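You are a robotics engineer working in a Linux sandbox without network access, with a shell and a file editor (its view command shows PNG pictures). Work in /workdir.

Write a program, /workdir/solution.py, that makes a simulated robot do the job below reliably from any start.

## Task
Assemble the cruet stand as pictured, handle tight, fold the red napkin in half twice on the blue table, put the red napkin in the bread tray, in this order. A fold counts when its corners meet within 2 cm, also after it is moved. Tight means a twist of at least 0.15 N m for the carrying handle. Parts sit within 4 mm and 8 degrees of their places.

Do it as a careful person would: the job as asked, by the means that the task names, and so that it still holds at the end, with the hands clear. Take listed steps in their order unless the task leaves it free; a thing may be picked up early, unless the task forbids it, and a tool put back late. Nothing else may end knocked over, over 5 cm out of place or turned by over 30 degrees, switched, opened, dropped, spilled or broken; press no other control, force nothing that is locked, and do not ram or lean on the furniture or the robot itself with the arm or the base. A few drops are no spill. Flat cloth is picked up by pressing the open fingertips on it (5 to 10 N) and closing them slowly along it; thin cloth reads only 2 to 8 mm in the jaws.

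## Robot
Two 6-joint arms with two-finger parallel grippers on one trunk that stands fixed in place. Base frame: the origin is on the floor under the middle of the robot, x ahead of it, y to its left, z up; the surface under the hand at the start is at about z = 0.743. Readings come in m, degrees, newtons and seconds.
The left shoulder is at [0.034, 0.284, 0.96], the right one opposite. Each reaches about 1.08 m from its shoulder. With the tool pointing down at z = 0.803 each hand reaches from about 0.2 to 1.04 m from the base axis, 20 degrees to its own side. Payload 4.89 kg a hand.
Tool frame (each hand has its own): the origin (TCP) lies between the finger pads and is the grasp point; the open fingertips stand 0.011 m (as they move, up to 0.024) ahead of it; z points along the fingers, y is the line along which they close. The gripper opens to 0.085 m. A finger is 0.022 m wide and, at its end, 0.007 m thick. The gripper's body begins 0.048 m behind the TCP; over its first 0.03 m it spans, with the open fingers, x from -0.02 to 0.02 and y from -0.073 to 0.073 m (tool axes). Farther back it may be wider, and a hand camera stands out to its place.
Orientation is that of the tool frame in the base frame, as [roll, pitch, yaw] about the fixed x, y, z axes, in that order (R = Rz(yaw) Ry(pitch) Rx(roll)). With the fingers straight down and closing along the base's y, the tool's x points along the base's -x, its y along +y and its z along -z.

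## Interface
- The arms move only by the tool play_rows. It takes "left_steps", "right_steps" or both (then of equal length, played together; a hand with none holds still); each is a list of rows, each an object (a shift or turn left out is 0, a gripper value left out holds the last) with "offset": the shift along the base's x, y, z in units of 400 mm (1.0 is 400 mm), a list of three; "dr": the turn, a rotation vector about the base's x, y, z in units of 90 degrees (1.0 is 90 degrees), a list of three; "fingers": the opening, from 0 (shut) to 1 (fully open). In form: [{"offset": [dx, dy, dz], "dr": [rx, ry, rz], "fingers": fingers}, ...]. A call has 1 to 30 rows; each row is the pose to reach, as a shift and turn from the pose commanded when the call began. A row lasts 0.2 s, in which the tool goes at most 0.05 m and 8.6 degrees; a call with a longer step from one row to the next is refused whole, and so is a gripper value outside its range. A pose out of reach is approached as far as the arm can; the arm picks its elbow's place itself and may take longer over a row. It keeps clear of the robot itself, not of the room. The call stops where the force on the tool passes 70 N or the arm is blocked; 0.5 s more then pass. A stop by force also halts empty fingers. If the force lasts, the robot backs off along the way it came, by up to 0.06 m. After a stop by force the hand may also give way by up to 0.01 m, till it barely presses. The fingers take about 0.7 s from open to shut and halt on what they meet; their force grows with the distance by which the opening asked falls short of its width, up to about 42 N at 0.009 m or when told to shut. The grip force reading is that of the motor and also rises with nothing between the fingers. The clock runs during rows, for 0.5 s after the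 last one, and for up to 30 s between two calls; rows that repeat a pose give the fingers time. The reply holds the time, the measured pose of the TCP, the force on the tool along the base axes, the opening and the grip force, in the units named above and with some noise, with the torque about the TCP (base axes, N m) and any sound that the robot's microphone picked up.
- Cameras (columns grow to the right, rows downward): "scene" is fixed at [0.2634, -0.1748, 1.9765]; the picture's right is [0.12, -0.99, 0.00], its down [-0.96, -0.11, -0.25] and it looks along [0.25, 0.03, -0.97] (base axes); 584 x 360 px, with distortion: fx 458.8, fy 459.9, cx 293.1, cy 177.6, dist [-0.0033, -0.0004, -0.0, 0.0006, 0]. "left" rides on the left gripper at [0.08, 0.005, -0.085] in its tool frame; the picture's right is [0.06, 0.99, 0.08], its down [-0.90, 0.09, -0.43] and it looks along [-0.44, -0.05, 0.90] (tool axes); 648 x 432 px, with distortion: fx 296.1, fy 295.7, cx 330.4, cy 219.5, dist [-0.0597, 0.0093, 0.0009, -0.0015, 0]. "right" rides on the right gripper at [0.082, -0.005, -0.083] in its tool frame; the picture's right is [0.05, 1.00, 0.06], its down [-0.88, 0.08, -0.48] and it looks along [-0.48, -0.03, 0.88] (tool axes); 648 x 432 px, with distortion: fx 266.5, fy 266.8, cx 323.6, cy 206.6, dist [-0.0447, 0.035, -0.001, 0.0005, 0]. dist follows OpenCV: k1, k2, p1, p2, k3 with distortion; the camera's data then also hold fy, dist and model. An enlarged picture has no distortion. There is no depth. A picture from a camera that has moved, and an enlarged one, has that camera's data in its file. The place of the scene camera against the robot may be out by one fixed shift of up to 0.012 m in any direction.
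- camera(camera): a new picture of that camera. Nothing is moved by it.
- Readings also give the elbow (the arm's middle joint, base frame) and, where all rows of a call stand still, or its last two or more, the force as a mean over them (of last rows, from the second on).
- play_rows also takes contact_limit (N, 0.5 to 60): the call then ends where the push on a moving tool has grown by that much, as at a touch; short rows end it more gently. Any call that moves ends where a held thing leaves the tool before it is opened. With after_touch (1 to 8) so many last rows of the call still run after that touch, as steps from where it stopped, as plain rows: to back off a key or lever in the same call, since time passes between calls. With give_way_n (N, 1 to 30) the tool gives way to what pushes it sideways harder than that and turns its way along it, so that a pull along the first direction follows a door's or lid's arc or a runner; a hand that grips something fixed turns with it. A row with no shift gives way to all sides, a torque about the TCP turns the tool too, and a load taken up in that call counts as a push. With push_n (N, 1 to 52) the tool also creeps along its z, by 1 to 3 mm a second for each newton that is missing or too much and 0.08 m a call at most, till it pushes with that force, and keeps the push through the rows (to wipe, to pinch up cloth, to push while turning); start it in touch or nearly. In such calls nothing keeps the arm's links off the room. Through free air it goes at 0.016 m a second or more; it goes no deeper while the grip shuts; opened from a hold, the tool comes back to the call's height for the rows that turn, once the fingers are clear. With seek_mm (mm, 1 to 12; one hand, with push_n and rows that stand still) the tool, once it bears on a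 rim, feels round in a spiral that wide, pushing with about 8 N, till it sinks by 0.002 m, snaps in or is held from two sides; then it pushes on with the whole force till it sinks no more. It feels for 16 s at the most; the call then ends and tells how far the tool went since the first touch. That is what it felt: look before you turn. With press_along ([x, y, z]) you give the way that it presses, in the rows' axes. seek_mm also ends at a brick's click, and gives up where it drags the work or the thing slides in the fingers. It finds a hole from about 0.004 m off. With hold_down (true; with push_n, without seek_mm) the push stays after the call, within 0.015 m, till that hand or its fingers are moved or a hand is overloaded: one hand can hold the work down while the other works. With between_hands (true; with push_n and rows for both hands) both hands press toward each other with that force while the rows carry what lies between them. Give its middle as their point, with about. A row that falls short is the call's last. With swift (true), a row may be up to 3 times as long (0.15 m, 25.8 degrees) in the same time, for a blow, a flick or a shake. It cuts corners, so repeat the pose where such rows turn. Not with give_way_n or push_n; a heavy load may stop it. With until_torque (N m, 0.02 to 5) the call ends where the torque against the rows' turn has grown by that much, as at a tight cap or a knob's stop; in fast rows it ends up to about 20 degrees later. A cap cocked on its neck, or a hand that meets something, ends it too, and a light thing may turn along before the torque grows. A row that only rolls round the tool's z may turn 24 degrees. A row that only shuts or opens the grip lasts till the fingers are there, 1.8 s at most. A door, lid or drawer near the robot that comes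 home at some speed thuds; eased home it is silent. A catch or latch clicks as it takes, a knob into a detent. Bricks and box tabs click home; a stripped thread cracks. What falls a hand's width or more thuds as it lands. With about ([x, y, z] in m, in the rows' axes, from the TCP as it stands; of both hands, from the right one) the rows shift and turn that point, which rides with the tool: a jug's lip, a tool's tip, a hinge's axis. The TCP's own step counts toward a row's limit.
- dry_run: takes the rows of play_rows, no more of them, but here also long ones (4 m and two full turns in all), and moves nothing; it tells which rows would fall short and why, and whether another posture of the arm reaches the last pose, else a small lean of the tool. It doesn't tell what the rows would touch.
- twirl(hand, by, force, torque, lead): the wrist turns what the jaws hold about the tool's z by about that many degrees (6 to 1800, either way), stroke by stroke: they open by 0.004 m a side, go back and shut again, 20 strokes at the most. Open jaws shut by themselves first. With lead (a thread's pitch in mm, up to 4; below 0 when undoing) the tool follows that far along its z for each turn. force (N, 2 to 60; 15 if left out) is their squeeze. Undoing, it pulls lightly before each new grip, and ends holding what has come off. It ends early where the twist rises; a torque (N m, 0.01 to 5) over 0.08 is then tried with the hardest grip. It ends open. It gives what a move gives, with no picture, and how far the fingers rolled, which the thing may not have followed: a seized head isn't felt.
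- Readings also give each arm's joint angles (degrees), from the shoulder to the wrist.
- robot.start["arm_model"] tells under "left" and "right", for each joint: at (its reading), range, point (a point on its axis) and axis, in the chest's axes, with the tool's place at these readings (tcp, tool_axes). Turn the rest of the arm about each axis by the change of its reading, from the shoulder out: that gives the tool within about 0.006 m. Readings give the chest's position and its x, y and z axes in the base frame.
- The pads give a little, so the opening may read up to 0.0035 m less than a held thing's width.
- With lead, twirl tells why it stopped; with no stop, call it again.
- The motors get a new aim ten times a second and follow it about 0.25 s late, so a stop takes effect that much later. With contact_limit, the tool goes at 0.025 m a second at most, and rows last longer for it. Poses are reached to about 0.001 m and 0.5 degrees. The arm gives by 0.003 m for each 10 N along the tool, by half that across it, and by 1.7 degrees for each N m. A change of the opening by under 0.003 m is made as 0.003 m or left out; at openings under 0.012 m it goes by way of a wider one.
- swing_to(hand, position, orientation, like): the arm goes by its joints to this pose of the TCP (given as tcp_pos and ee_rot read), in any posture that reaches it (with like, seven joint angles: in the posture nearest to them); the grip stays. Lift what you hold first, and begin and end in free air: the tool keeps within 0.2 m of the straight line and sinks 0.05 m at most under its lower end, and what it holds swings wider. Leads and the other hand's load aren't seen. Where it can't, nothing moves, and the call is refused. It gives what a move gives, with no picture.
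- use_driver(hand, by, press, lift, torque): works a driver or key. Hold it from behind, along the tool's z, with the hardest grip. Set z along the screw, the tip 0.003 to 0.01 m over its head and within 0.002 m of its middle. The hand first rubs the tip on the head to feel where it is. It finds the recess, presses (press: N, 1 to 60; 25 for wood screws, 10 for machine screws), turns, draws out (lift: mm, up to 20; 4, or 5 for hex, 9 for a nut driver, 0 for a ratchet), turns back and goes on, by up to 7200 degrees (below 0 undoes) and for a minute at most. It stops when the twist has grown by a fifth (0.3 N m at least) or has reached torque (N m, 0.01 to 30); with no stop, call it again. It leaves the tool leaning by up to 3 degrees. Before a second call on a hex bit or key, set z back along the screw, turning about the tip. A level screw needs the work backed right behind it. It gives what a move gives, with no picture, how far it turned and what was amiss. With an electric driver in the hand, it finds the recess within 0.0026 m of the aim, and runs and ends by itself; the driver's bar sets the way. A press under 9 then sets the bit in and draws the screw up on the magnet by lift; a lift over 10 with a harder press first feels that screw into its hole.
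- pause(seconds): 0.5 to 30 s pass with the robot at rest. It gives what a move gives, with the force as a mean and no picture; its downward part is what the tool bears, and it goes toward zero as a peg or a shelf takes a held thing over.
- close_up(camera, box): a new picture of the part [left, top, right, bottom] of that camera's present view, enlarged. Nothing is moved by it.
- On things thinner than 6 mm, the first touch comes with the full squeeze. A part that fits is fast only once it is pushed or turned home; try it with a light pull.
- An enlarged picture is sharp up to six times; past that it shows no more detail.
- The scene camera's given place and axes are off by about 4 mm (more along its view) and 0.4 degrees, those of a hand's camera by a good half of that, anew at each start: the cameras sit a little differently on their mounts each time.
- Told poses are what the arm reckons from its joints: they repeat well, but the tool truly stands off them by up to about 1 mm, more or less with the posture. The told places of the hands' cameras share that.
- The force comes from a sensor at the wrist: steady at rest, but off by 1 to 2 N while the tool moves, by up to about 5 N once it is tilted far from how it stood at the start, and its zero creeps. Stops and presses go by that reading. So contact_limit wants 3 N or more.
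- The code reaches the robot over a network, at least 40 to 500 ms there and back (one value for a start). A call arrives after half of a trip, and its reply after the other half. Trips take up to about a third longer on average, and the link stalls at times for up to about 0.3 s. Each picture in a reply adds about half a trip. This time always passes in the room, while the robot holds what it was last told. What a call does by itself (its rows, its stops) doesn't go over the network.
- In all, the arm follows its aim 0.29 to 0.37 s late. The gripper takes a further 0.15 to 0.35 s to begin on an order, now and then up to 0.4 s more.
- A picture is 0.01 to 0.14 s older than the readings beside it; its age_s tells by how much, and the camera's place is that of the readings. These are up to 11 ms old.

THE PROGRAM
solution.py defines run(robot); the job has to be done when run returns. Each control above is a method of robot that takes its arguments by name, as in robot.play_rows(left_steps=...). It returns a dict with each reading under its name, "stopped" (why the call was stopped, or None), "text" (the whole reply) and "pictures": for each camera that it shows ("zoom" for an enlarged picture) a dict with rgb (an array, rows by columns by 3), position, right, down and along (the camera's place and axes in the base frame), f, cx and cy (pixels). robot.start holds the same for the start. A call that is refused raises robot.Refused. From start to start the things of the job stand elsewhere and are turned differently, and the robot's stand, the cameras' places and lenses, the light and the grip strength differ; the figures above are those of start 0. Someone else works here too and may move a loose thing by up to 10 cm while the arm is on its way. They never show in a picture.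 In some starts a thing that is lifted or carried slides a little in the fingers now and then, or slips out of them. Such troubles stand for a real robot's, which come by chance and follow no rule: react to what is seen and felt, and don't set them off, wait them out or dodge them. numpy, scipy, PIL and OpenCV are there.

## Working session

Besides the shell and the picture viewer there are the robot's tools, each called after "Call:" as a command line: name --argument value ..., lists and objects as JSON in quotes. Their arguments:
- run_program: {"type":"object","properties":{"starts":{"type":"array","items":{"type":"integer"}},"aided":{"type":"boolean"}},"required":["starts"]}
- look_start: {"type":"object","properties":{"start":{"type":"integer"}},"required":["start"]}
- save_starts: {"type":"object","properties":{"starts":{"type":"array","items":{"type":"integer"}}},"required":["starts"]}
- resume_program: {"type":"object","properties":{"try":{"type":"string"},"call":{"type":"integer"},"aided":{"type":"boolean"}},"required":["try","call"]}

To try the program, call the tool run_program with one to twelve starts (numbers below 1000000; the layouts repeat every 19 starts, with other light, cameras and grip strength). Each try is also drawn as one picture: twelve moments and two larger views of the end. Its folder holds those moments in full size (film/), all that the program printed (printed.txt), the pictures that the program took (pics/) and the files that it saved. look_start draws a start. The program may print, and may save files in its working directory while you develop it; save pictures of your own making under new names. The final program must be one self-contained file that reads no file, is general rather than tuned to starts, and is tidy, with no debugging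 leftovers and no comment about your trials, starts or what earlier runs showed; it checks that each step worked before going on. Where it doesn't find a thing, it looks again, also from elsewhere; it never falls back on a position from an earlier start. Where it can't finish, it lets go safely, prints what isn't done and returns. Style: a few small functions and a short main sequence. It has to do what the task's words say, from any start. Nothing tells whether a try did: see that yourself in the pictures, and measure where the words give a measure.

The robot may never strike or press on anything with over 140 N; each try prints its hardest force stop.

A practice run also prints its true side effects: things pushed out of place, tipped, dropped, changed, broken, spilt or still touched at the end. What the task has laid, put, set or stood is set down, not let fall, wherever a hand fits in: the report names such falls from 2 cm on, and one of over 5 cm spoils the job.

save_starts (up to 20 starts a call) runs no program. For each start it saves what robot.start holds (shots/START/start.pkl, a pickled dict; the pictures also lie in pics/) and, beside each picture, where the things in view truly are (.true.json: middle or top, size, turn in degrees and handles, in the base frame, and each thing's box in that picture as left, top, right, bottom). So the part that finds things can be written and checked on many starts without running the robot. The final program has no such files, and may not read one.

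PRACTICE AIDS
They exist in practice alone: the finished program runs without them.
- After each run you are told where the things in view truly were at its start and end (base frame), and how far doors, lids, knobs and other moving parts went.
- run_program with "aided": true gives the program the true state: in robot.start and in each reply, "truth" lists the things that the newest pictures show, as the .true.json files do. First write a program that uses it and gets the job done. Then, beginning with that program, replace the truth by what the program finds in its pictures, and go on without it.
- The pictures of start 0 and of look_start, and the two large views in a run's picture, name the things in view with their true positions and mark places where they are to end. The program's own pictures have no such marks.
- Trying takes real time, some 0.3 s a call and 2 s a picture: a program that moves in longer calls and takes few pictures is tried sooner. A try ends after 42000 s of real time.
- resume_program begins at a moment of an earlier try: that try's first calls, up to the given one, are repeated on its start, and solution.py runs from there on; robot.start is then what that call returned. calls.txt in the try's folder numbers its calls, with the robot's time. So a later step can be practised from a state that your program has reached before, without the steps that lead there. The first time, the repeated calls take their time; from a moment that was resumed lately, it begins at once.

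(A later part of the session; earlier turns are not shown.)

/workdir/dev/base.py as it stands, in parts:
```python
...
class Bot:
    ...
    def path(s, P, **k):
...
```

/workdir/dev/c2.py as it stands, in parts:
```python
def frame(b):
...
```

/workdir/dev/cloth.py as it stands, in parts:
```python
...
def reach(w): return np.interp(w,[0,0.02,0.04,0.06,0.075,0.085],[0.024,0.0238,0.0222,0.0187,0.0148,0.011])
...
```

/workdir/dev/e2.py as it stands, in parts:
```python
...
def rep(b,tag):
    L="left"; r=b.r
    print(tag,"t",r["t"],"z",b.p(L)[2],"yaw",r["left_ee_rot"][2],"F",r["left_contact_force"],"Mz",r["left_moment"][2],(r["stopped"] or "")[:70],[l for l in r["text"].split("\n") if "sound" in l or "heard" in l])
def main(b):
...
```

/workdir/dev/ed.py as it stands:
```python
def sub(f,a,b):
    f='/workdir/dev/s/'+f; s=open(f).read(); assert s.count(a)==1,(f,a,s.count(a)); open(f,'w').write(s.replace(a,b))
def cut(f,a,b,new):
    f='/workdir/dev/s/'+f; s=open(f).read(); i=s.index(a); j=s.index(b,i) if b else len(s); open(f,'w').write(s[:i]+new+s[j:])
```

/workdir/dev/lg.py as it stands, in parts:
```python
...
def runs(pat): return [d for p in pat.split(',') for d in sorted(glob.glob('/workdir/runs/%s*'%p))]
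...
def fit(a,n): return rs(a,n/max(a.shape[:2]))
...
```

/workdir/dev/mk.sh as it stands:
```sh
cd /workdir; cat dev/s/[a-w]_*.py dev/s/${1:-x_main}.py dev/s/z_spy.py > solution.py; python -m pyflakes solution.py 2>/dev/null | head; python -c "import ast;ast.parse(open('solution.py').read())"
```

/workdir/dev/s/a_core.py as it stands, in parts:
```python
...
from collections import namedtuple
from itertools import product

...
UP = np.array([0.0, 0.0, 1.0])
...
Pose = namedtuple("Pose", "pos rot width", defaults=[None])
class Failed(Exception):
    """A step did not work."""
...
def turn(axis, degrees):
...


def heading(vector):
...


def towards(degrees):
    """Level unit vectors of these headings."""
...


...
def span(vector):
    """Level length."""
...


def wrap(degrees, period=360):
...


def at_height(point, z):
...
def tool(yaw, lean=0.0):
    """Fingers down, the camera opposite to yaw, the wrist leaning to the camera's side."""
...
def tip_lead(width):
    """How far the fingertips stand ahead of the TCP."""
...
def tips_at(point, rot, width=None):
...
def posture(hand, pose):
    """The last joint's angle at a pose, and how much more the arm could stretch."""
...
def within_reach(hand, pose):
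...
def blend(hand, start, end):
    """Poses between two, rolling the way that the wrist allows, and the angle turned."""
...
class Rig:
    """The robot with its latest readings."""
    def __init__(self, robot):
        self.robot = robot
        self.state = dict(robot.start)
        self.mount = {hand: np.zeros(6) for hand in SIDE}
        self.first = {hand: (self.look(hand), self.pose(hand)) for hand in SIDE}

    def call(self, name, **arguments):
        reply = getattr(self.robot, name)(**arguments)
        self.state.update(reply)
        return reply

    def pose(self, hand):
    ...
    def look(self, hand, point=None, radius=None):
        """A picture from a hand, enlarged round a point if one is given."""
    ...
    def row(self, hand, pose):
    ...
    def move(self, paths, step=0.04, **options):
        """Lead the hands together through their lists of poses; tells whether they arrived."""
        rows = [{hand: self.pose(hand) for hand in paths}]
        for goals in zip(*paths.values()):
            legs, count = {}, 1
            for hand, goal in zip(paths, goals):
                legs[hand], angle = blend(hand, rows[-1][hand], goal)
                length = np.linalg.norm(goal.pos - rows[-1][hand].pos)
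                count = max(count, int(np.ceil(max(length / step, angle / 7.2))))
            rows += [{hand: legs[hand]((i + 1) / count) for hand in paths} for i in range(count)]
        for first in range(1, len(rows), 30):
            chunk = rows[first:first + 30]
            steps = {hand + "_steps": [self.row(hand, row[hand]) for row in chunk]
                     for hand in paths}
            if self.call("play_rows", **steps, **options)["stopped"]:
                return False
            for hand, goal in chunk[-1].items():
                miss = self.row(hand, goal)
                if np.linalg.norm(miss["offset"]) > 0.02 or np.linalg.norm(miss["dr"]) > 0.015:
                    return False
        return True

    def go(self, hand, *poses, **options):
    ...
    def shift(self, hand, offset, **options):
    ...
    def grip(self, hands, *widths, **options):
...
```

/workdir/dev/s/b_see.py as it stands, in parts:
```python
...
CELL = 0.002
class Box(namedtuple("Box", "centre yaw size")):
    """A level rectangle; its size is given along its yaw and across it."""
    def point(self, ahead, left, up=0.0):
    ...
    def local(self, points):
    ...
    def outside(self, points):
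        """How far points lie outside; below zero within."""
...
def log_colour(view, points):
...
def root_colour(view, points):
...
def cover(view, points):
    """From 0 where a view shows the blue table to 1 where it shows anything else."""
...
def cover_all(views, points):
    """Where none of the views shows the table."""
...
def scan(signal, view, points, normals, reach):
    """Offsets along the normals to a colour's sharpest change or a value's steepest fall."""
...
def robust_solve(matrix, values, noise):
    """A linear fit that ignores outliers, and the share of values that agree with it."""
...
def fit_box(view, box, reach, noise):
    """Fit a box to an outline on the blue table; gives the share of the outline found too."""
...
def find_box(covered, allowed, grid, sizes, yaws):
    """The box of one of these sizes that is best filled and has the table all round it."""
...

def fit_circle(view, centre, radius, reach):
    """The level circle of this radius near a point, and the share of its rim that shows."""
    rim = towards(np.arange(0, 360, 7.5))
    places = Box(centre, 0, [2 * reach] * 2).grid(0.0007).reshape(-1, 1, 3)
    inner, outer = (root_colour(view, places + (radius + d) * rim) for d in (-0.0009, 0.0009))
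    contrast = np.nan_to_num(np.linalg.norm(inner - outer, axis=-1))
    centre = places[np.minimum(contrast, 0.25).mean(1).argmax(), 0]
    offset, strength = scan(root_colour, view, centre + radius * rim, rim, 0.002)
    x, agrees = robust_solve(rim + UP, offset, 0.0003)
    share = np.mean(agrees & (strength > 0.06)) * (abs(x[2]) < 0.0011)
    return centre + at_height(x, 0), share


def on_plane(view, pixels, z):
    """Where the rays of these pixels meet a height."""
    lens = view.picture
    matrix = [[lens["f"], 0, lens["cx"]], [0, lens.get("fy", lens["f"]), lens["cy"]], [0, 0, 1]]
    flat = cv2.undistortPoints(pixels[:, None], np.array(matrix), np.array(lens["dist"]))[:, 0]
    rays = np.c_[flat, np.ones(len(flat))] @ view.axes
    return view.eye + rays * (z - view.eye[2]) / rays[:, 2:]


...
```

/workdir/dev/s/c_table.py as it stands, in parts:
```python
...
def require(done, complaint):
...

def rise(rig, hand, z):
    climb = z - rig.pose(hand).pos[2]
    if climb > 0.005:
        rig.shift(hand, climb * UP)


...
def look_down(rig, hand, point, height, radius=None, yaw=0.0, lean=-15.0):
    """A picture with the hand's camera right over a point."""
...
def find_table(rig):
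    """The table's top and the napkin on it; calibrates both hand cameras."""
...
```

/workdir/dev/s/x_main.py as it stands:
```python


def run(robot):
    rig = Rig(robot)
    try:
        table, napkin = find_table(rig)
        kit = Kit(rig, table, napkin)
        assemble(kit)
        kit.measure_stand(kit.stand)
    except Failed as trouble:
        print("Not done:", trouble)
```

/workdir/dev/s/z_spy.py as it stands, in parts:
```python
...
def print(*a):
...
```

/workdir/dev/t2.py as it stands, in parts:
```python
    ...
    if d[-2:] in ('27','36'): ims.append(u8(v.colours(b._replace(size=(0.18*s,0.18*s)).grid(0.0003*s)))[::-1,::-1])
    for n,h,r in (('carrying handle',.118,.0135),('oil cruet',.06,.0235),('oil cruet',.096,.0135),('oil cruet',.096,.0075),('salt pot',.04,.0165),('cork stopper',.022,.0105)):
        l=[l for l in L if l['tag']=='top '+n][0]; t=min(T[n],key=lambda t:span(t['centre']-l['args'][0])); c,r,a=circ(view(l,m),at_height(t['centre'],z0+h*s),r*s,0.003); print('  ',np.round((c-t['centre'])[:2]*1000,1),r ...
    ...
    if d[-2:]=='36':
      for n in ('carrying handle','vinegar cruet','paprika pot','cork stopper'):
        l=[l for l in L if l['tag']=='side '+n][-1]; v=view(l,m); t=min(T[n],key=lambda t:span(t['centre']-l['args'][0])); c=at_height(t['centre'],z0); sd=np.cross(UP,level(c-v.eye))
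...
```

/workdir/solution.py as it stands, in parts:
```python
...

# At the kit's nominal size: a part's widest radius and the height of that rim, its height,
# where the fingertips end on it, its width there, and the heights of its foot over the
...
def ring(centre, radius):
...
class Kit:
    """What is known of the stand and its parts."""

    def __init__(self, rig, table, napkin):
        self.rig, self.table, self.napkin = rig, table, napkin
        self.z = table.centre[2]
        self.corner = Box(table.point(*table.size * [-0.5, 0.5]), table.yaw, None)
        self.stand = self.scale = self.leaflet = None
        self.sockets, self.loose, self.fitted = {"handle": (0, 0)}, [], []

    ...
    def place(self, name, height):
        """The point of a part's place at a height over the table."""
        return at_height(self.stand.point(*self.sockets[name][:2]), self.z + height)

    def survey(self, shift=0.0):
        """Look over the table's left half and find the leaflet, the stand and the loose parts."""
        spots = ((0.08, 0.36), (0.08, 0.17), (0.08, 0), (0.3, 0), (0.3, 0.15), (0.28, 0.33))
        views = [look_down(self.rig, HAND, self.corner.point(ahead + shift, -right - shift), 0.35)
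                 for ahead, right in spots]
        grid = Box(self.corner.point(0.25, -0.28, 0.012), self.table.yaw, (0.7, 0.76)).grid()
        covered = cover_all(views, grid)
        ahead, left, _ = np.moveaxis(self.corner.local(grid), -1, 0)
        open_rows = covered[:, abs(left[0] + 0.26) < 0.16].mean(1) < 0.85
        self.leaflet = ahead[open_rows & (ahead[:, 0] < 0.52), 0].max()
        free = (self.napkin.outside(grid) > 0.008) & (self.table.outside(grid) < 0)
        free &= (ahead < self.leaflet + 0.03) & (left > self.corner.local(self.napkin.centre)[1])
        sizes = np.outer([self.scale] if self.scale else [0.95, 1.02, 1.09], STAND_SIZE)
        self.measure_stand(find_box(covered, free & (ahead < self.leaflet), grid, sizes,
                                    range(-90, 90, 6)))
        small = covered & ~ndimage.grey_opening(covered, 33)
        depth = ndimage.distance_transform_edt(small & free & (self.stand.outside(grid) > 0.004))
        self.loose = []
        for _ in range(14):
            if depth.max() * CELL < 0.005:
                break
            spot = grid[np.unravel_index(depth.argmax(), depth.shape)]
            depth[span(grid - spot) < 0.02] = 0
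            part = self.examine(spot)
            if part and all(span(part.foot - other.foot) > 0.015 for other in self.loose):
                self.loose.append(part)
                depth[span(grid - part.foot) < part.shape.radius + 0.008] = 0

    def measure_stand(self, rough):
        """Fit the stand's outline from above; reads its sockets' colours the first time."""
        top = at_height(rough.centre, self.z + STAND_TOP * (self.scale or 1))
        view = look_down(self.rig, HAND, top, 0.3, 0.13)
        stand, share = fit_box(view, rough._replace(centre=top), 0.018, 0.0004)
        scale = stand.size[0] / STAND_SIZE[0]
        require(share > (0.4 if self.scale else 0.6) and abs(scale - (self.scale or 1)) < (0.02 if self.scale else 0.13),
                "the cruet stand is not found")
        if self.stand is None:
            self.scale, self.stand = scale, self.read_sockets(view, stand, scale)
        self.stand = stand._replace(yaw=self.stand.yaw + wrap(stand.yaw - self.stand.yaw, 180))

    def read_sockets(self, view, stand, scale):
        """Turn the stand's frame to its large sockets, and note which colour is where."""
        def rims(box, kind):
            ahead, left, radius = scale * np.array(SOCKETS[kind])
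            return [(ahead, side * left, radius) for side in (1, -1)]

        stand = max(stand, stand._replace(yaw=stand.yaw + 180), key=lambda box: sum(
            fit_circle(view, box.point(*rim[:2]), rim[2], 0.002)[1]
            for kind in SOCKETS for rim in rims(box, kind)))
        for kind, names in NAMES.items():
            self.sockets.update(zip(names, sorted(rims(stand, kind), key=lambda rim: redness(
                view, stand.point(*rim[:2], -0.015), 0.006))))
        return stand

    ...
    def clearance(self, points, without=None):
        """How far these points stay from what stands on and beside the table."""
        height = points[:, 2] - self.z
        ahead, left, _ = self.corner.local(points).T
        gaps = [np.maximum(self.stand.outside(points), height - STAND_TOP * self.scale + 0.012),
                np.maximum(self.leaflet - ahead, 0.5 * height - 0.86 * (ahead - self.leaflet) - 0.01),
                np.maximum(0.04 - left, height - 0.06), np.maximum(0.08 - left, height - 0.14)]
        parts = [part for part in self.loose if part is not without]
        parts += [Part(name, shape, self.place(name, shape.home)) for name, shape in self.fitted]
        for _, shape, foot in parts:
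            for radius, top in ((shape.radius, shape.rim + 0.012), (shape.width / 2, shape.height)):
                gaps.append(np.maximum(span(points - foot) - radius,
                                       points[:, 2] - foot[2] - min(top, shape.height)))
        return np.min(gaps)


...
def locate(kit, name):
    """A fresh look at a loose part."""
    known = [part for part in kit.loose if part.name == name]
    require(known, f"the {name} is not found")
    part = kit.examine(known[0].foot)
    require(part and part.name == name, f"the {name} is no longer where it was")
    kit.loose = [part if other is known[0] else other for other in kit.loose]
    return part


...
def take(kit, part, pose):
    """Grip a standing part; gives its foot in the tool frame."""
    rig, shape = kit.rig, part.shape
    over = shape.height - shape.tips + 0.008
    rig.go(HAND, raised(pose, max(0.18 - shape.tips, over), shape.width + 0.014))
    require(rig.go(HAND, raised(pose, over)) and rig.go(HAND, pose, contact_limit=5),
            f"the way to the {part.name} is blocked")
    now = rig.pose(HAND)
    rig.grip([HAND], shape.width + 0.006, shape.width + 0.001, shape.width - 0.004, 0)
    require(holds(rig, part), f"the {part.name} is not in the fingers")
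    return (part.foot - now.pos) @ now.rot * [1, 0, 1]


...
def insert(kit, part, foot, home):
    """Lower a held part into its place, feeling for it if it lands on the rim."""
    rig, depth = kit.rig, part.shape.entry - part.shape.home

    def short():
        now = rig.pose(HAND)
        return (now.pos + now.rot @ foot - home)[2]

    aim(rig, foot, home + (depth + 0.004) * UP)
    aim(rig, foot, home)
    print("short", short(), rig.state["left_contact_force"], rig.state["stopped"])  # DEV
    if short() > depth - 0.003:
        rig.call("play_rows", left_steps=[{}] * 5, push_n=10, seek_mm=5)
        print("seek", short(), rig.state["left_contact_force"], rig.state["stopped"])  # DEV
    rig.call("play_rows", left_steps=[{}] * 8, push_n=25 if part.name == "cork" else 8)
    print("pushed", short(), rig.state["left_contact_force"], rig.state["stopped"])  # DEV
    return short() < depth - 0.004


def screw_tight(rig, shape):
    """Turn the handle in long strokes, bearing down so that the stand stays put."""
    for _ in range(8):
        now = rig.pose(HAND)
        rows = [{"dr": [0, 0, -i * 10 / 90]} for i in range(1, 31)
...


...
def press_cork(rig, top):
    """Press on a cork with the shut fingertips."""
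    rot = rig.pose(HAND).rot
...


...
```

View /workdir/v/a.jpg

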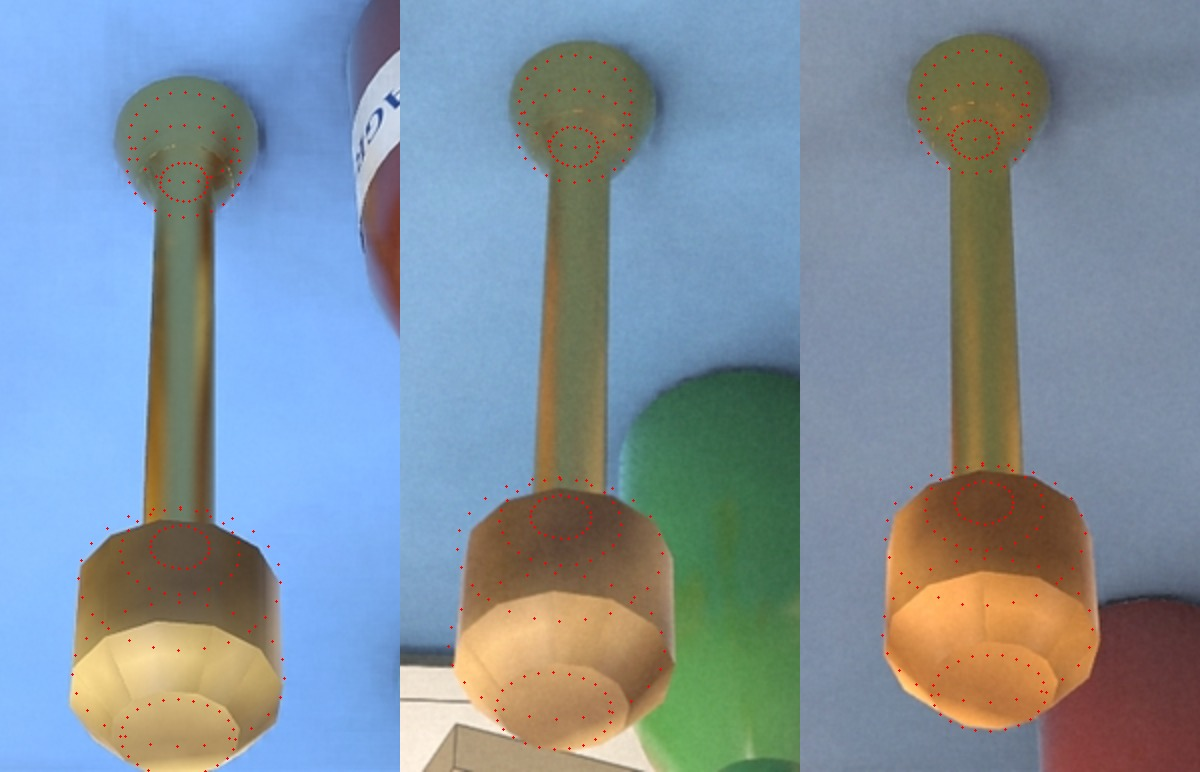

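```bash
cd /workdir && cp dev/s/d_kit.py dev/d_kit_old.py && python - <<'E'
import sys; sys.path.insert(0,'dev')
from ed import *
cut('b_see.py','def fit_circle','def on_plane','''def ring(centre, radius, count=24):
    return centre + radius * towards(np.arange(count) * 360 / count)


def fit_outline(view, centre, outline, reach, gap, yaws=(0,)):
    """Find a level outline near a point; gives its place, its yaw and the share of it that shows."""
    normals = np.cross(np.roll(outline, -1, 0) - np.roll(outline, 1, 0), UP)
    normals /= span(normals)[:, None]
    places = Box(centre, 0, [2 * reach] * 2).grid(0.8 * gap).reshape(-1, 1, 3)

    def contrast(yaw):
        inner, outer = (root_colour(view, places + (outline + side * normals) @ turn("z", yaw).T)
                        for side in (-gap, gap))
        return np.minimum(np.nan_to_num(np.linalg.norm(inner - outer, axis=-1)), 280 * gap).mean(1)

    scores = np.array([contrast(yaw) for yaw in yaws])
    centre, yaw = places[scores.max(0).argmax(), 0], yaws[scores.max(1).argmax()]
    rot = turn("z", yaw)
    offset, strength = scan(root_colour, view, centre + outline @ rot.T, normals @ rot.T, 2.2 * gap)
    x, agrees = robust_solve(np.c_[normals + UP, np.cross(outline, normals)[:, 2].round(6)],
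                             offset, gap / 3)
    share = np.mean(agrees & (strength > 65 * gap)) * (abs(x[2]) < 0.0011)
    return centre + rot @ at_height(x, 0), yaw + np.degrees(x[3]), share


def fit_circle(view, centre, radius, reach):
    return fit_outline(view, centre, ring(0, radius, 48), reach, 0.0009)[::2]


''')
sub('a_core.py','''        self.state.update(reply)
        return reply''','''        self.state.update(reply)
        self.heard += str(reply.get("heard", ""))
        return reply''')
sub('a_core.py','''        self.state = dict(robot.start)
''','''        self.state, self.heard = dict(robot.start), ""
''')
cut('a_core.py','''        for first in range(1, len(rows), 30):''','    def go(','''        return all(self.play(rows[i:i + 30], options) for i in range(1, len(rows), 30))

    def play(self, rows, options, tolerance=0.003):
        """Play rows of poses, and the last one once more if the hands end beside it."""
        steps = {hand + "_steps": [self.row(hand, row[hand]) for row in rows] for hand in rows[0]}
        if self.call("play_rows", **steps, **options)["stopped"]:
            return False
        misses = [self.row(hand, goal) for hand, goal in rows[-1].items()]
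        if all(0.4 * np.linalg.norm(miss["offset"]) < tolerance
               and 90 * np.linalg.norm(miss["dr"]) < 1.5 for miss in misses):
            return True
        return tolerance < 0.008 and self.play(rows[-1:], options, 0.008)

''')
E
cat > dev/s/d_kit.py <<'E'


# ---------------------------------------------------------------- finding the kit

# In mm at the kit's nominal size: a part's radius by height, the rim that shows from above and
# its height, where the fingertips end on it and its width there, where it is held when it lies,
# and the heights of its foot over the table where it enters its place and where it is home.
Shape = namedtuple("Shape", "levels radii radius rim tips width waist entry home")
SHAPES = {
    "cruet": Shape((0, 54, 66.5, 78, 92, 96), (22.2, 23.5, 20, 10, 10, 11.9),
                   6.85, 96, 77, 23.8, 42, 26, 12),
    "handle": Shape((0, 3, 16, 97, 104, 121, 127.5), (12, 12, 4.8, 4.6, 13.2, 13.2, 7.5),
                    13.3, 118, 96, 26.2, 112, 38, 29),
    "pot": Shape((0, 42, 49, 53), (16, 16.5, 13.5, 7), 16.5, 40, 26, 33, 30, 26, 12),
    "cork": Shape((0, 10, 11, 23), (6, 6.6, 10.3, 10.3), 10.3, 22, 14, 20.6, 17, 108, 96),
}
SLANTED_CORK = (0.5, 3, 11, 13, 23.5, 26, 27.5), (2.5, 6, 6.6, 10.3, 10.3, 7.5, 3)
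STAND_SIZE, STAND_TOP = np.array([0.132, 0.160]), 0.026
SOCKETS = {"cruet": (0.0317, 0.0437, 0.0242), "pot": (-0.0369, 0.0437, 0.0172)}
NAMES = {"cruet": ("oil cruet", "vinegar cruet"), "pot": ("salt pot", "paprika pot")}
RED_LIMIT = {"cruet": 0.05, "pot": 0.4}
HAND = "left"
Part = namedtuple("Part", "name shape foot axis", defaults=[UP])


def redness(view, points):
    colours = log_colour(view, points[None])[0]
    return np.mean(np.nan_to_num(colours[:, 0] - colours[:, 1]))


def name_of(kind, view, points):
    return NAMES[kind][int(redness(view, points) > RED_LIMIT[kind])] if kind in NAMES else kind


def waist_of(part):
    return part.foot + part.shape.waist * part.axis


def gap_to(part, points):
    """How far points lie outside a part."""
    levels, radii = part.shape.levels, np.maximum.accumulate(part.shape.radii[::-1])[::-1]
    along = (points - part.foot) @ part.axis
    aside = np.linalg.norm(np.cross(points - part.foot, part.axis), axis=-1)
    return np.max([aside - np.interp(along, levels, radii), along - levels[-1], -along], 0)


def silhouette(levels, radii):
    """Evenly spaced points round a lying part."""
    corners = np.c_[np.r_[levels, levels[::-1], levels[0]], np.r_[-radii, radii[::-1], -radii[0]]]
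    run = np.r_[0, np.cumsum(span(np.diff(corners, axis=0)))]
    marks = np.linspace(0, run[-1], 64, endpoint=False)
    return np.stack([np.interp(marks, run, values) for values in (*corners.T, 0 * run)], -1)


class Kit:
    """What is known of the stand and its parts."""

    def __init__(self, rig, table, napkin):
        self.rig, self.table, self.napkin = rig, table, napkin
        self.z = table.centre[2]
        self.corner = Box(table.point(*table.size * [-0.5, 0.5]), table.yaw, None)
        self.grid = Box(self.corner.point(0.25, -0.28, 0.012), table.yaw, (0.7, 0.8)).grid()
        self.stand = self.scale = self.leaflet = self.before = None
        self.sockets, self.loose, self.fitted = {"handle": (0, 0)}, [], []

    def shape(self, kind):
        return Shape(*(self.scale / 1000 * np.array(sizes) for sizes in SHAPES[kind]))

    def place(self, socket, height):
        """The point of a part's place at a height over the table."""
        return at_height(self.stand.point(*self.sockets[socket][:2]), self.z + height)

    def parts(self):
        return self.loose + [Part(socket, shape, self.place(socket, shape.home))
                             for socket, shape in self.fitted]

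    def changed(self, views):
        """Where all views show other colours than in the first survey."""
        maps = np.array([log_colour(view, self.grid) for view in views])
        self.before = maps if self.before is None else self.before
        change = maps - self.before
        change = abs(change - np.nanmedian(change, (1, 2), keepdims=True)).max(-1)
        return ndimage.uniform_filter(np.nan_to_num(np.fmin.reduce(change)), 3) > 0.17

    def survey(self, shift):
        """Look over the table's left half and find the leaflet, the stand and the loose parts."""
        spots = ((0.08, 0.36), (0.08, 0.17), (0.08, 0), (0.3, 0), (0.3, 0.15), (0.28, 0.33))
        views = [look_down(self.rig, HAND, self.corner.point(ahead + shift, -right - shift), 0.35)
                 for ahead, right in spots]
        grid, covered = self.grid, cover_all(views, self.grid)
        ahead, left, _ = np.moveaxis(self.corner.local(grid), -1, 0)
        open_rows = covered[:, abs(left[0] + 0.26) < 0.16].mean(1) < 0.85
        self.leaflet = ahead[open_rows & (ahead[:, 0] < 0.52), 0].max()
        self.napkin = find_box(covered, span(grid - self.napkin.centre) < 0.12, grid,
                               [self.napkin.size], self.napkin.yaw + np.arange(-12, 13, 3))
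        bare = (self.napkin.outside(grid) > 0.008) & (self.table.outside(grid) < 0)
        sizes = np.outer([self.scale] if self.scale else [0.95, 1.02, 1.09], STAND_SIZE)
        self.measure_stand(find_box(covered, bare & (ahead < self.leaflet) & (left > -0.5), grid,
                                    sizes, range(-90, 90, 6)))
        bare &= (self.stand.outside(grid) > 0.004) & (left > self.corner.local(self.napkin.centre)[1])
        things = np.where(bare, covered & ~ndimage.grey_opening(covered, 33), self.changed(views))
        self.list_parts(things & (ahead > 0) & (ahead < self.leaflet + 0.03))

    def list_parts(self, things):
        """Take a close look at each marked spot, the largest first."""
        depth = CELL * ndimage.distance_transform_edt(things)
        self.loose = []
        for _ in range(14):
            for part in self.parts():
                for height in np.linspace(0, part.shape.levels[-1], 12):
                    near = span(self.grid - part.foot - height * part.axis)
                    depth[near < part.shape.radii.max() + 0.006] = 0
            if depth.max() < 0.005 or len(self.parts()) == 7:
                break
            spot = self.grid[np.unravel_index(depth.argmax(), depth.shape)]
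            depth[span(self.grid - spot) < 0.02] = 0
            part = self.examine(spot)
            if part and all(gap_to(other, waist_of(part)) > 0.004 for other in self.parts()):
                self.loose.append(part)
        print([(p.name, p.foot, p.axis.round(2)) for p in self.loose], self.stand)  # DEV

    def measure_stand(self, rough):
        """Fit the stand's outline from above; reads its sockets' colours the first time."""
        top = at_height(rough.centre, self.z + STAND_TOP * (self.scale or 1))
        view = look_down(self.rig, HAND, top, 0.3, 0.13)
        stand, share = fit_box(view, rough._replace(centre=top), 0.018, 0.0004)
        scale = stand.size[0] / STAND_SIZE[0]
        if self.stand is None and share > 0.6 and abs(scale - 1) < 0.13:
            self.scale, self.stand = scale, self.read_sockets(view, stand, scale)
        require(self.stand and share > 0.4 and abs(scale - self.scale) < 0.02,
                "the cruet stand is not found")
        self.stand = stand._replace(yaw=self.stand.yaw + wrap(stand.yaw - self.stand.yaw, 180))

    def read_sockets(self, view, stand, scale):
        """Turn the stand's frame to its large sockets, and note which colour is where."""
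        def rims(kind):
            ahead, left, radius = scale * np.array(SOCKETS[kind])
            return [(ahead, side * left, radius) for side in (1, -1)]

        stand = max(stand, stand._replace(yaw=stand.yaw + 180), key=lambda box: sum(
            fit_circle(view, box.point(*rim[:2]), rim[2], 0.002)[1]
            for kind in SOCKETS for rim in rims(kind)))
        for kind, names in NAMES.items():
            self.sockets.update(zip(names, sorted(rims(kind), key=lambda rim: redness(
                view, ring(stand.point(*rim[:2], -0.015), 0.006)))))
        return stand

    def standing(self, view, kind, spot, reach):
        """How surely a view from above shows this kind of part on end near a spot, and the part."""
        shape = self.shape(kind)
        centre, share = fit_circle(view, spot + shape.rim * UP, shape.radius, reach)
        inner, outer = (ring(centre, factor * shape.radius) for factor in (0.65, 1.35))
        if kind == "cruet":
            hole, lip = log_colour(view, np.array([inner, outer])).max(-1)
            share *= np.median(hole - lip) < -0.2 and np.median(cover(view, outer[None])) > 0.2
            inner = ring(centre, 2.3 * shape.radius)
        part = Part(name_of(kind, view, inner), shape, at_height(centre, spot[2]))
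        if kind == "cork" and fit_circle(view, centre, shape.radii[1], 0.002)[1] > 0.8:
            part = Part(kind, shape, centre, -UP)
        return share, part

    def lying(self, view, kind, spot):
        """How surely a view from above shows this kind of part on its side, and the part."""
        shape = self.shape(kind)
        levels, radii = np.array(SLANTED_CORK) * self.scale / 1000 if kind == "cork" else shape[:2]
        waist, yaw, share = fit_outline(view, spot + radii.max() * UP,
                                        silhouette(levels - shape.waist, radii),
                                        radii.max() + 0.008, 0.002, range(0, 360, 5))
        axis = turn("z", yaw) @ turn("y", 72 if kind == "cork" else 89) @ UP
        name = name_of(kind, view, ring(waist - 0.4 * shape.waist * axis, 0.7 * radii.max()))
        return share, Part(name, shape, waist - shape.waist * axis, axis)

    def examine(self, spot):
        """The part, if any, that a look from above shows at a spot."""
        spot = at_height(spot, self.stand.centre[2] if self.stand.outside(spot) < 0 else self.z)
        view = look_down(self.rig, HAND, spot + 0.05 * UP, 0.27, 0.05)
        fits = [self.standing(view, kind, spot, 0.018) for kind in SHAPES]
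        if max(share for share, _ in fits) < 0.85:
            view = self.rig.look(HAND, spot, 0.13)
            fits += [self.lying(view, kind, spot) for kind in SHAPES]
        share, part = max(fits, key=lambda fit: fit[0] + 30 * fit[1].shape.radii.max())
        print("examine", spot, part.name, [int(100 * f[0]) for f in fits])  # DEV
        return part if share > 0.6 else None

    def clearance(self, points, without=None):
        """How far these points stay from what stands on and beside the table."""
        height = points[..., 2] - self.z
        ahead, left, _ = np.moveaxis(self.corner.local(points), -1, 0)
        gaps = [np.maximum(self.stand.outside(points), height - STAND_TOP * self.scale),
                np.maximum(self.leaflet - ahead, 0.5 * height - 0.86 * (ahead - self.leaflet) - 0.01),
                np.maximum(0.04 - left, height - 0.06), np.maximum(0.08 - left, height - 0.14)]
        gaps += [gap_to(part, points) for part in self.parts() if part is not without]
        return np.min(gaps, 0).min(-1)
E
cat > dev/s/e_fit.py <<'E'


# ---------------------------------------------------------------- assembling the kit

def hand_points(width):
    """Points on the outside of the hand, its camera and the wrist, in the tool frame."""
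    def plate(x, y, z):
        xs, ys = (np.linspace(*ends, int(np.ptp(ends) / 0.012) + 2) for ends in (x, y))
        return np.stack(np.meshgrid(xs, np.r_[ys, -ys], z), -1).reshape(-1, 3)

    half = width / 2
    return np.vstack([plate((-0.011, 0.011), (half, half + 0.008), [0.024, 0.005]),
                      plate((-0.014, 0.014), (half, half + 0.017), [-0.014]),
                      plate((-0.02, 0.02), (half, half + 0.03), [-0.03]),
                      plate((-0.02, 0.02), (0, 0.068), [-0.05]),
                      plate((0.04, 0.115), (0, 0.03), [-0.062]),
                      *(ring(-back * UP, 0.04 + 0.02 * (back > 0.2), 16)
                        for back in np.arange(0.078, 0.3, 0.02))])


def placed(pose, points):
    return pose.pos + points @ pose.rot.T


def raised(pose, by, width=None):
    return Pose(pose.pos + by * UP, pose.rot, width)


def room(kit, pose, points, part):
    """The room round the hand at a pose, counted up to 15 mm; far below zero out of reach."""
    if not (within_reach(HAND, pose) and within_reach(HAND, raised(pose, 0.06))):
        return -1
    body = placed(pose, points[points[:, 2] < -0.04])
    return min(kit.clearance(placed(pose, points), part), body[:, 2].min() - kit.z - 0.005, 0.015)


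def holds(rig, width):
    return abs(rig.width(HAND) + 0.001 - width) < 0.005


def take(kit, part, pose, width):
    """Come down on a part and grip it; gives the part as it lies in the tool frame."""
    rig = kit.rig
    rise(rig, HAND, kit.z + 0.2)
    rig.go(HAND, Pose(at_height(pose.pos, kit.z + 0.2), pose.rot, width + 0.014))
    require(rig.go(HAND, raised(pose, 0.05)) and rig.go(HAND, pose, contact_limit=5),
            f"the way to the {part.name} is blocked")
    now = rig.pose(HAND)
    rig.grip([HAND], width + 0.006, width + 0.001, width - 0.004, 0)
    if not holds(rig, width):
        release(rig, 0.05)
        raise Failed(f"the {part.name} is not in the fingers")
    return part._replace(foot=(part.foot - now.pos) @ now.rot * [1, 0, 1], axis=part.axis @ now.rot)


def release(rig, lift):
    width = rig.width(HAND)
    rig.grip([HAND], width + 0.003, width + 0.013)
    rig.shift(HAND, lift * UP, step=0.015)


def set_aside(kit, part, held, lean):
    """Set the held part on a free spot of the table, with the hand at this lean."""
    rig, points = kit.rig, hand_points(kit.rig.width(HAND) + 0.014)
    spots = kit.grid[::8, ::8].reshape(-1, 3)
    free = np.min([kit.clearance(spots[:, None], part), kit.napkin.outside(spots) + 0.01,
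                   -kit.table.outside(spots) - 0.05, (spots - kit.napkin.centre)[:, 1]], 0)
    height = kit.z + span(tool(0, lean) @ held.axis) * held.shape.radii.max()
    poses = [Pose(at_height(spot, height) - tool(yaw, lean) @ held.foot, tool(yaw, lean))
             for spot in spots[np.argsort(-free)[:12]] for yaw in sorted(range(-150, 151, 15), key=abs)]
    pose = max(poses, key=lambda pose: room(kit, pose, points, part))
    high = kit.z + 0.25
    rise(rig, HAND, high)
    rig.go(HAND, pose._replace(pos=at_height(pose.pos, high)), raised(pose, 0.025), step=0.025)
    rig.go(HAND, raised(pose, -0.008), contact_limit=4, step=0.003)
    release(rig, 0.06)
    return placed(pose, waist_of(held))


def stand_up(kit, part):
    """Take a fallen part by its waist and set it down a quarter turn nearer to upright."""
    waist, tilt = waist_of(part), min(np.degrees(np.arccos(part.axis[2])), 90)
    width = 2 * np.interp(part.shape.waist, part.shape.levels, part.shape.radii)
    yaws = [heading(part.axis)] if span(part.axis) else range(0, 360, 30)
    points, ways = hand_points(width + 0.014), []
    for yaw, lean in product(yaws, (25, 15, 35, 5, 45)):
        for rot, last in ((tool(yaw + 180, lean), lean - tilt), (tool(yaw, lean - tilt), lean)):
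            depth = min((width / 2 - 0.003 - 0.011 * span(rot[:, 2])) / -rot[2, 2], 0.012)
            pose = tips_at(waist + depth * rot[:, 2], rot)
            lowest = (points @ tool(0, last).T)[:, 2].min() + part.shape.waist
            if lowest - (tip_lead(0) - depth) * tool(0, last)[2, 2] > 0.002:
                ways.append((room(kit, pose, points, part), pose, last))
    _, pose, last = max(ways, key=lambda way: way[0])
    print("stand_up", part.name, last, [round(w[0], 3) for w in ways])  # DEV
    return set_aside(kit, part, take(kit, part, pose, width), last)


def locate(kit, name):
    """A fresh look at a loose part, which is stood up if it has fallen."""
    known = [part for part in kit.loose if part.name == name]
    require(known, f"the {name} is not found")
    part = max(known, key=lambda part: part.axis[2])
    spot = waist_of(part)
    for _ in range(4):
        seen = kit.examine(spot)
        require(seen and seen.name == name, f"the {name} is no longer where it was")
        kit.loose, part = [seen if other is part else other for other in kit.loose], seen
        if part.axis[2] == 1:
            return part
        spot = stand_up(kit, part)
    raise Failed(f"the {name} does not stay upright")


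def plan_grasp(kit, part, home):
    """Poses to take a standing part and to leave it at its home, with the most room."""
    points = hand_points(part.shape.width + 0.014)
    behind = points[points[:, 2] < 0.02]
    best, yaws = (-np.inf,), np.arange(-170, 180, 10)
    for lean in (0, 12, 24, -12):
        takes, leaves = ([tips_at(foot + part.shape.tips * UP, tool(yaw, lean)) for yaw in yaws]
                         for foot in (part.foot, home))
        first = np.array([room(kit, pose, points, part) for pose in takes])[:, None]
        second = np.array([room(kit, pose, behind, part) for pose in leaves])
        score = (first + second + np.minimum(first, second) - 2e-4 * abs(lean)
                 - 1e-5 * (abs(yaws - yaws[:, None]) + 0.3 * abs(yaws)))
        i, j = np.unravel_index(score.argmax(), score.shape)
        if score[i, j] > best[0]:
            best = score[i, j], takes[i], leaves[j]
            note = (part.name, lean, yaws[i], yaws[j], first[i], second[j])  # DEV
    print(note)  # DEV
    return best[1:]


def carry(kit, part, start, end):
    """Bring a held part from one pose to another, clear of the things between them."""
    between, _ = blend(HAND, start, end)
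    load = (ring(part.foot, part.shape.radii.max()) - start.pos) @ start.rot
    points = np.r_[hand_points(part.shape.width), load]
    way = np.vstack([placed(pose._replace(pos=at_height(pose.pos, 0)), points)
                     for pose in map(between, np.linspace(0, 1, 25))])
    for z in max(start.pos[2] + 0.04, end.pos[2]) + np.arange(0, 0.2, 0.01):
        if kit.clearance(way + z * UP, part) > 0.01:
            break
    print("carry", z - start.pos[2])  # DEV
    kit.rig.go(HAND, *(Pose(at_height(p.pos, z), p.rot) for p in (start, end)), step=0.025)
    require(holds(kit.rig, part.shape.width), f"the {part.name} slipped out of the fingers")
    return kit.rig.go(HAND, end)


def push(rig, force, rows=8, **options):
    return rig.call("play_rows", **{HAND + "_steps": [{}] * rows}, push_n=force, **options)


def insert(rig, held, home):
    """Lower a held part into its place, feeling for it if it lands on the rim."""
    def short():
        return placed(rig.pose(HAND), held.foot) - home

    depth = held.shape.entry - held.shape.home
    for height in (depth + 0.004, -0.001):
        rig.shift(HAND, height * UP - short(), contact_limit=5, step=0.004)
    print("short", short(), rig.state["left_contact_force"])  # DEV
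    if short()[2] > depth / 2:
        push(rig, 10, 5, seek_mm=5)
        print("seek", short(), rig.state["left_contact_force"], rig.state["stopped"])  # DEV
    if short()[2] < depth - 0.003:
        push(rig, 30 if held.name == "cork" else 6)
    print("pushed", short(), rig.state["left_contact_force"], rig.heard)  # DEV
    return -0.0025 < short()[2] < depth - 0.003


def screw_tight(rig, width):
    """Turn the handle in long strokes, bearing down so that the stand stays put."""
    for _ in range(9):
        start = rig.pose(HAND)
        joint = posture(HAND, start)[0]
        rows = [{"dr": [0, 0, -angle / 90]} for angle in range(0, 300, 10) if joint + angle < 150]
        reply = rig.call("play_rows", **{HAND + "_steps": rows or [{}]}, push_n=18, until_torque=0.22)
        print("stroke", posture(HAND, rig.pose(HAND))[0] - joint, reply["left_moment"], reply["stopped"])  # DEV
        if "torque" in str(reply["stopped"]) and posture(HAND, rig.pose(HAND))[0] < joint + 35:
            return True
        rig.grip([HAND], width + 0.014)
        rig.go(HAND, Pose(start.pos, turn("z", joint + 150) @ start.rot))
        rig.grip([HAND], width + 0.003, 0)
        require(holds(rig, width), "the handle is not in the fingers")
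    return False


def press_cork(rig, top):
    """Press on a cork with the shut fingertips."""
    rot = rig.pose(HAND).rot
    rig.grip([HAND], 0)
    rig.go(HAND, tips_at(top + 0.008 * UP, rot))
    push(rig, 10, 5)
    push(rig, 52, 12)
    print("cork", rig.pose(HAND).pos[2] - 0.024 - top[2], rig.heard)  # DEV
    rig.shift(HAND, 0.04 * UP, step=0.01)


def seated(kit, name, home):
    """The part, if a look from above shows it in its place."""
    kind = name.split()[-1]
    view = look_down(kit.rig, HAND, at_height(home, kit.z + 0.09), 0.24, 0.04)
    share, part = kit.standing(view, kind, home, 0.006)
    print("seated", name, part.name, share, part.foot - home)  # DEV
    return part if share > 0.6 and part.name == name and span(part.foot - home) < 0.004 else None


def fit_part(kit, name, socket, attempt):
    """Take a part, put it home and see that it sits there."""
    rig, shape = kit.rig, kit.shape(name.split()[-1])
    if attempt or kit.stand is None:
        kit.survey(0.01 * (attempt // 2))
    home = kit.place(socket, shape.home)
    part = attempt and seated(kit, name, home)
    if name == "cork" and not part:
        cruet = seated(kit, socket, kit.place(socket, kit.shape("cruet").home))
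        require(cruet, f"the {socket} is not in its place")
        home = at_height(cruet.foot, home[2])
    part = part or locate(kit, name)
    start, end = plan_grasp(kit, part, home)
    held, rig.heard = take(kit, part, start, shape.width), ""
    if not (carry(kit, part, start, raised(end, shape.entry - shape.home + 0.02))
            and insert(rig, held, home) and (name != "handle" or screw_tight(rig, shape.width))):
        set_aside(kit, part, held, np.degrees(np.arcsin(-start.rot[2, 0])))
        raise Failed(f"the {name} does not go home")
    release(rig, shape.levels[-1] - shape.tips + 0.025)
    if name == "cork" and "snap" not in rig.heard:
        press_cork(rig, home + shape.levels[-1] * UP)
    kit.measure_stand(kit.stand)
    require(seated(kit, name, kit.place(socket, shape.home)), f"the {name} is not in its place")
    kit.loose = [other for other in kit.loose if other is not part]
    kit.fitted.append((socket, shape))


def assemble(kit):
    steps = [(name, name) for name in ("handle", *NAMES["cruet"], *NAMES["pot"])]
    for name, socket in steps + [("cork", cruet) for cruet in NAMES["cruet"]]:
        persist(kit.rig, partial(fit_part, kit, name, socket), 6)
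E
python - <<'E'
import sys; sys.path.insert(0,'dev')
from ed import *
sub('a_core.py','from itertools','from functools import partial\nfrom itertools')
sub('c_table.py','def rise(','''def persist(rig, step, attempts):
    """Try a step till it works; it is told how many attempts went before."""
    for attempt in range(attempts):
        try:
            return step(attempt)
        except (Failed, rig.robot.Refused) as trouble:
            require(attempt < attempts - 1, str(trouble))
            print("Trying again:", trouble)


def rise(''')
sub('x_main.py','        kit.measure_stand(kit.stand)\n','')
E
cat > dev/s/x_drop.py <<'E'


def run(robot):
    """Practice only: lay parts on their sides first, so that standing them up gets tried."""
    rig = Rig(robot); rng = np.random.default_rng(int(robot.start["left_tcp_pos"][0] * 1e4))
    try:
        table, napkin = find_table(rig)
        kit = Kit(rig, table, napkin); kit.survey(0)
        for name in ("handle", NAMES["cruet"][rng.integers(2)], NAMES["pot"][rng.integers(2)], "cork"):
            try:
                part = locate(kit, name); start, _ = plan_grasp(kit, part, part.foot)
                take(kit, part, start, part.shape.width)
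                way = heading(kit.corner.point(0.2, -0.25) - part.foot) + rng.uniform(-50, 50)
                R = turn("z", way) @ turn("y", 20 if name == "handle" else 42) @ turn("z", -way)
                rig.go(HAND, raised(start, 0.035), Pose(start.pos + 0.035 * UP + 0.03 * towards(way), R @ start.rot), contact_limit=15)
                rig.grip([HAND], 0.07); rig.shift(HAND, 0.1 * UP)
            except Failed as trouble:
                print("drop", trouble)
        kit.survey(0)
        assemble(kit)
    except Failed as trouble:
        print("Not done:", trouble)
E
python - <<'E'
import sys; sys.path.insert(0,'/workdir/dev')
from lg import *
import lg,time
for d,i in (('027_start38',43),('027_start38',48),('027_start44',49),('027_start56',24),('027_start38',21),('027_start38',22),('027_start38',23),('027_start38',24),('027_start38',25),('027_start38',26),('027_start38',27)):
    l=load(runs(d)[0])['log'][i]; v=view(l); lg.look_down=lambda *a:v
    class R: look=lambda *a:v
    z=l['args'][0][2]-0.05
    k=Kit(R,Box(np.array([0.7,0,z]),0,np.array([0.6,1.0])),None); k.scale=l['truth']['cruet stand'][0]['size'][0]/0.16; k.stand=Box(np.array([2,2,2.]),0,STAND_SIZE)
    t=time.time(); p=k.examine(l['args'][0]); print('   ',p and (p.foot,p.axis),round(time.time()-t,1))
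print(np.degrees(np.arcsin(-tool(30,12)[2,0])))
E
```

```text
examine [0.5729 0.1114 0.7428] vinegar cruet [39, 35, 35, 31, 82, 39, 64, 0]
    (array([0.5506, 0.0913, 0.765 ]), array([0.7736, 0.6334, 0.0175])) 2.1
examine [0.6022 0.0637 0.7428] cork [0, 45, 25, 52, 28, 25, 26, 90]
    (array([0.5885, 0.0554, 0.7477]), array([0.8227, 0.4771, 0.309 ])) 1.9
examine [0.6444 0.126  0.7386] paprika pot [0, 31, 47, 56, 26, 0, 95, 64]
    (array([0.6652, 0.0973, 0.7556]), array([-0.5918,  0.8059,  0.0175])) 2.1
examine [0.6247 0.2692 0.7356] salt pot [0, 77, 100, 27]
    (array([0.6234, 0.2683, 0.7356]), array([0., 0., 1.])) 0.1
examine [0.522  0.0622 0.7428] vinegar cruet [100, 50, 50, 35]
    (array([0.5214, 0.0642, 0.7428]), array([0., 0., 1.])) 0.1
examine [0.518  0.2368 0.7428] oil cruet [100, 54, 39, 52]
    (array([0.5168, 0.2384, 0.7428]), array([0., 0., 1.])) 0.1
examine [0.4735 0.3355 0.7428] salt pot [0, 43, 100, 31]
    (array([0.4727, 0.3355, 0.7428]), array([0., 0., 1.])) 0.1
examine [0.7455 0.2578 0.7428] paprika pot [0, 43, 97, 41]
    (array([0.7449, 0.2575, 0.7428]), array([0., 0., 1.])) 0.1
examine [0.5487 0.1429 0.7428] cork [0, 18, 12, 100]
    (array([0.5489, 0.1435, 0.7428]), array([0., 0., 1.])) 0.1
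examine [0.6022 0.0977 0.7428] cork [0, 22, 18, 100]
    (array([0.6023, 0.0984, 0.7428]), array([0., 0., 1.])) 0.1
examine [0.6854 0.2572 0.7428] handle [0, 100, 37, 50]
    (array([0.6849, 0.2552, 0.7428]), array([0., 0., 1.])) 0.1
11.999999999999998
```

```bash
cd /workdir && sh dev/mk.sh x_drop
```

```text
(no output)
```

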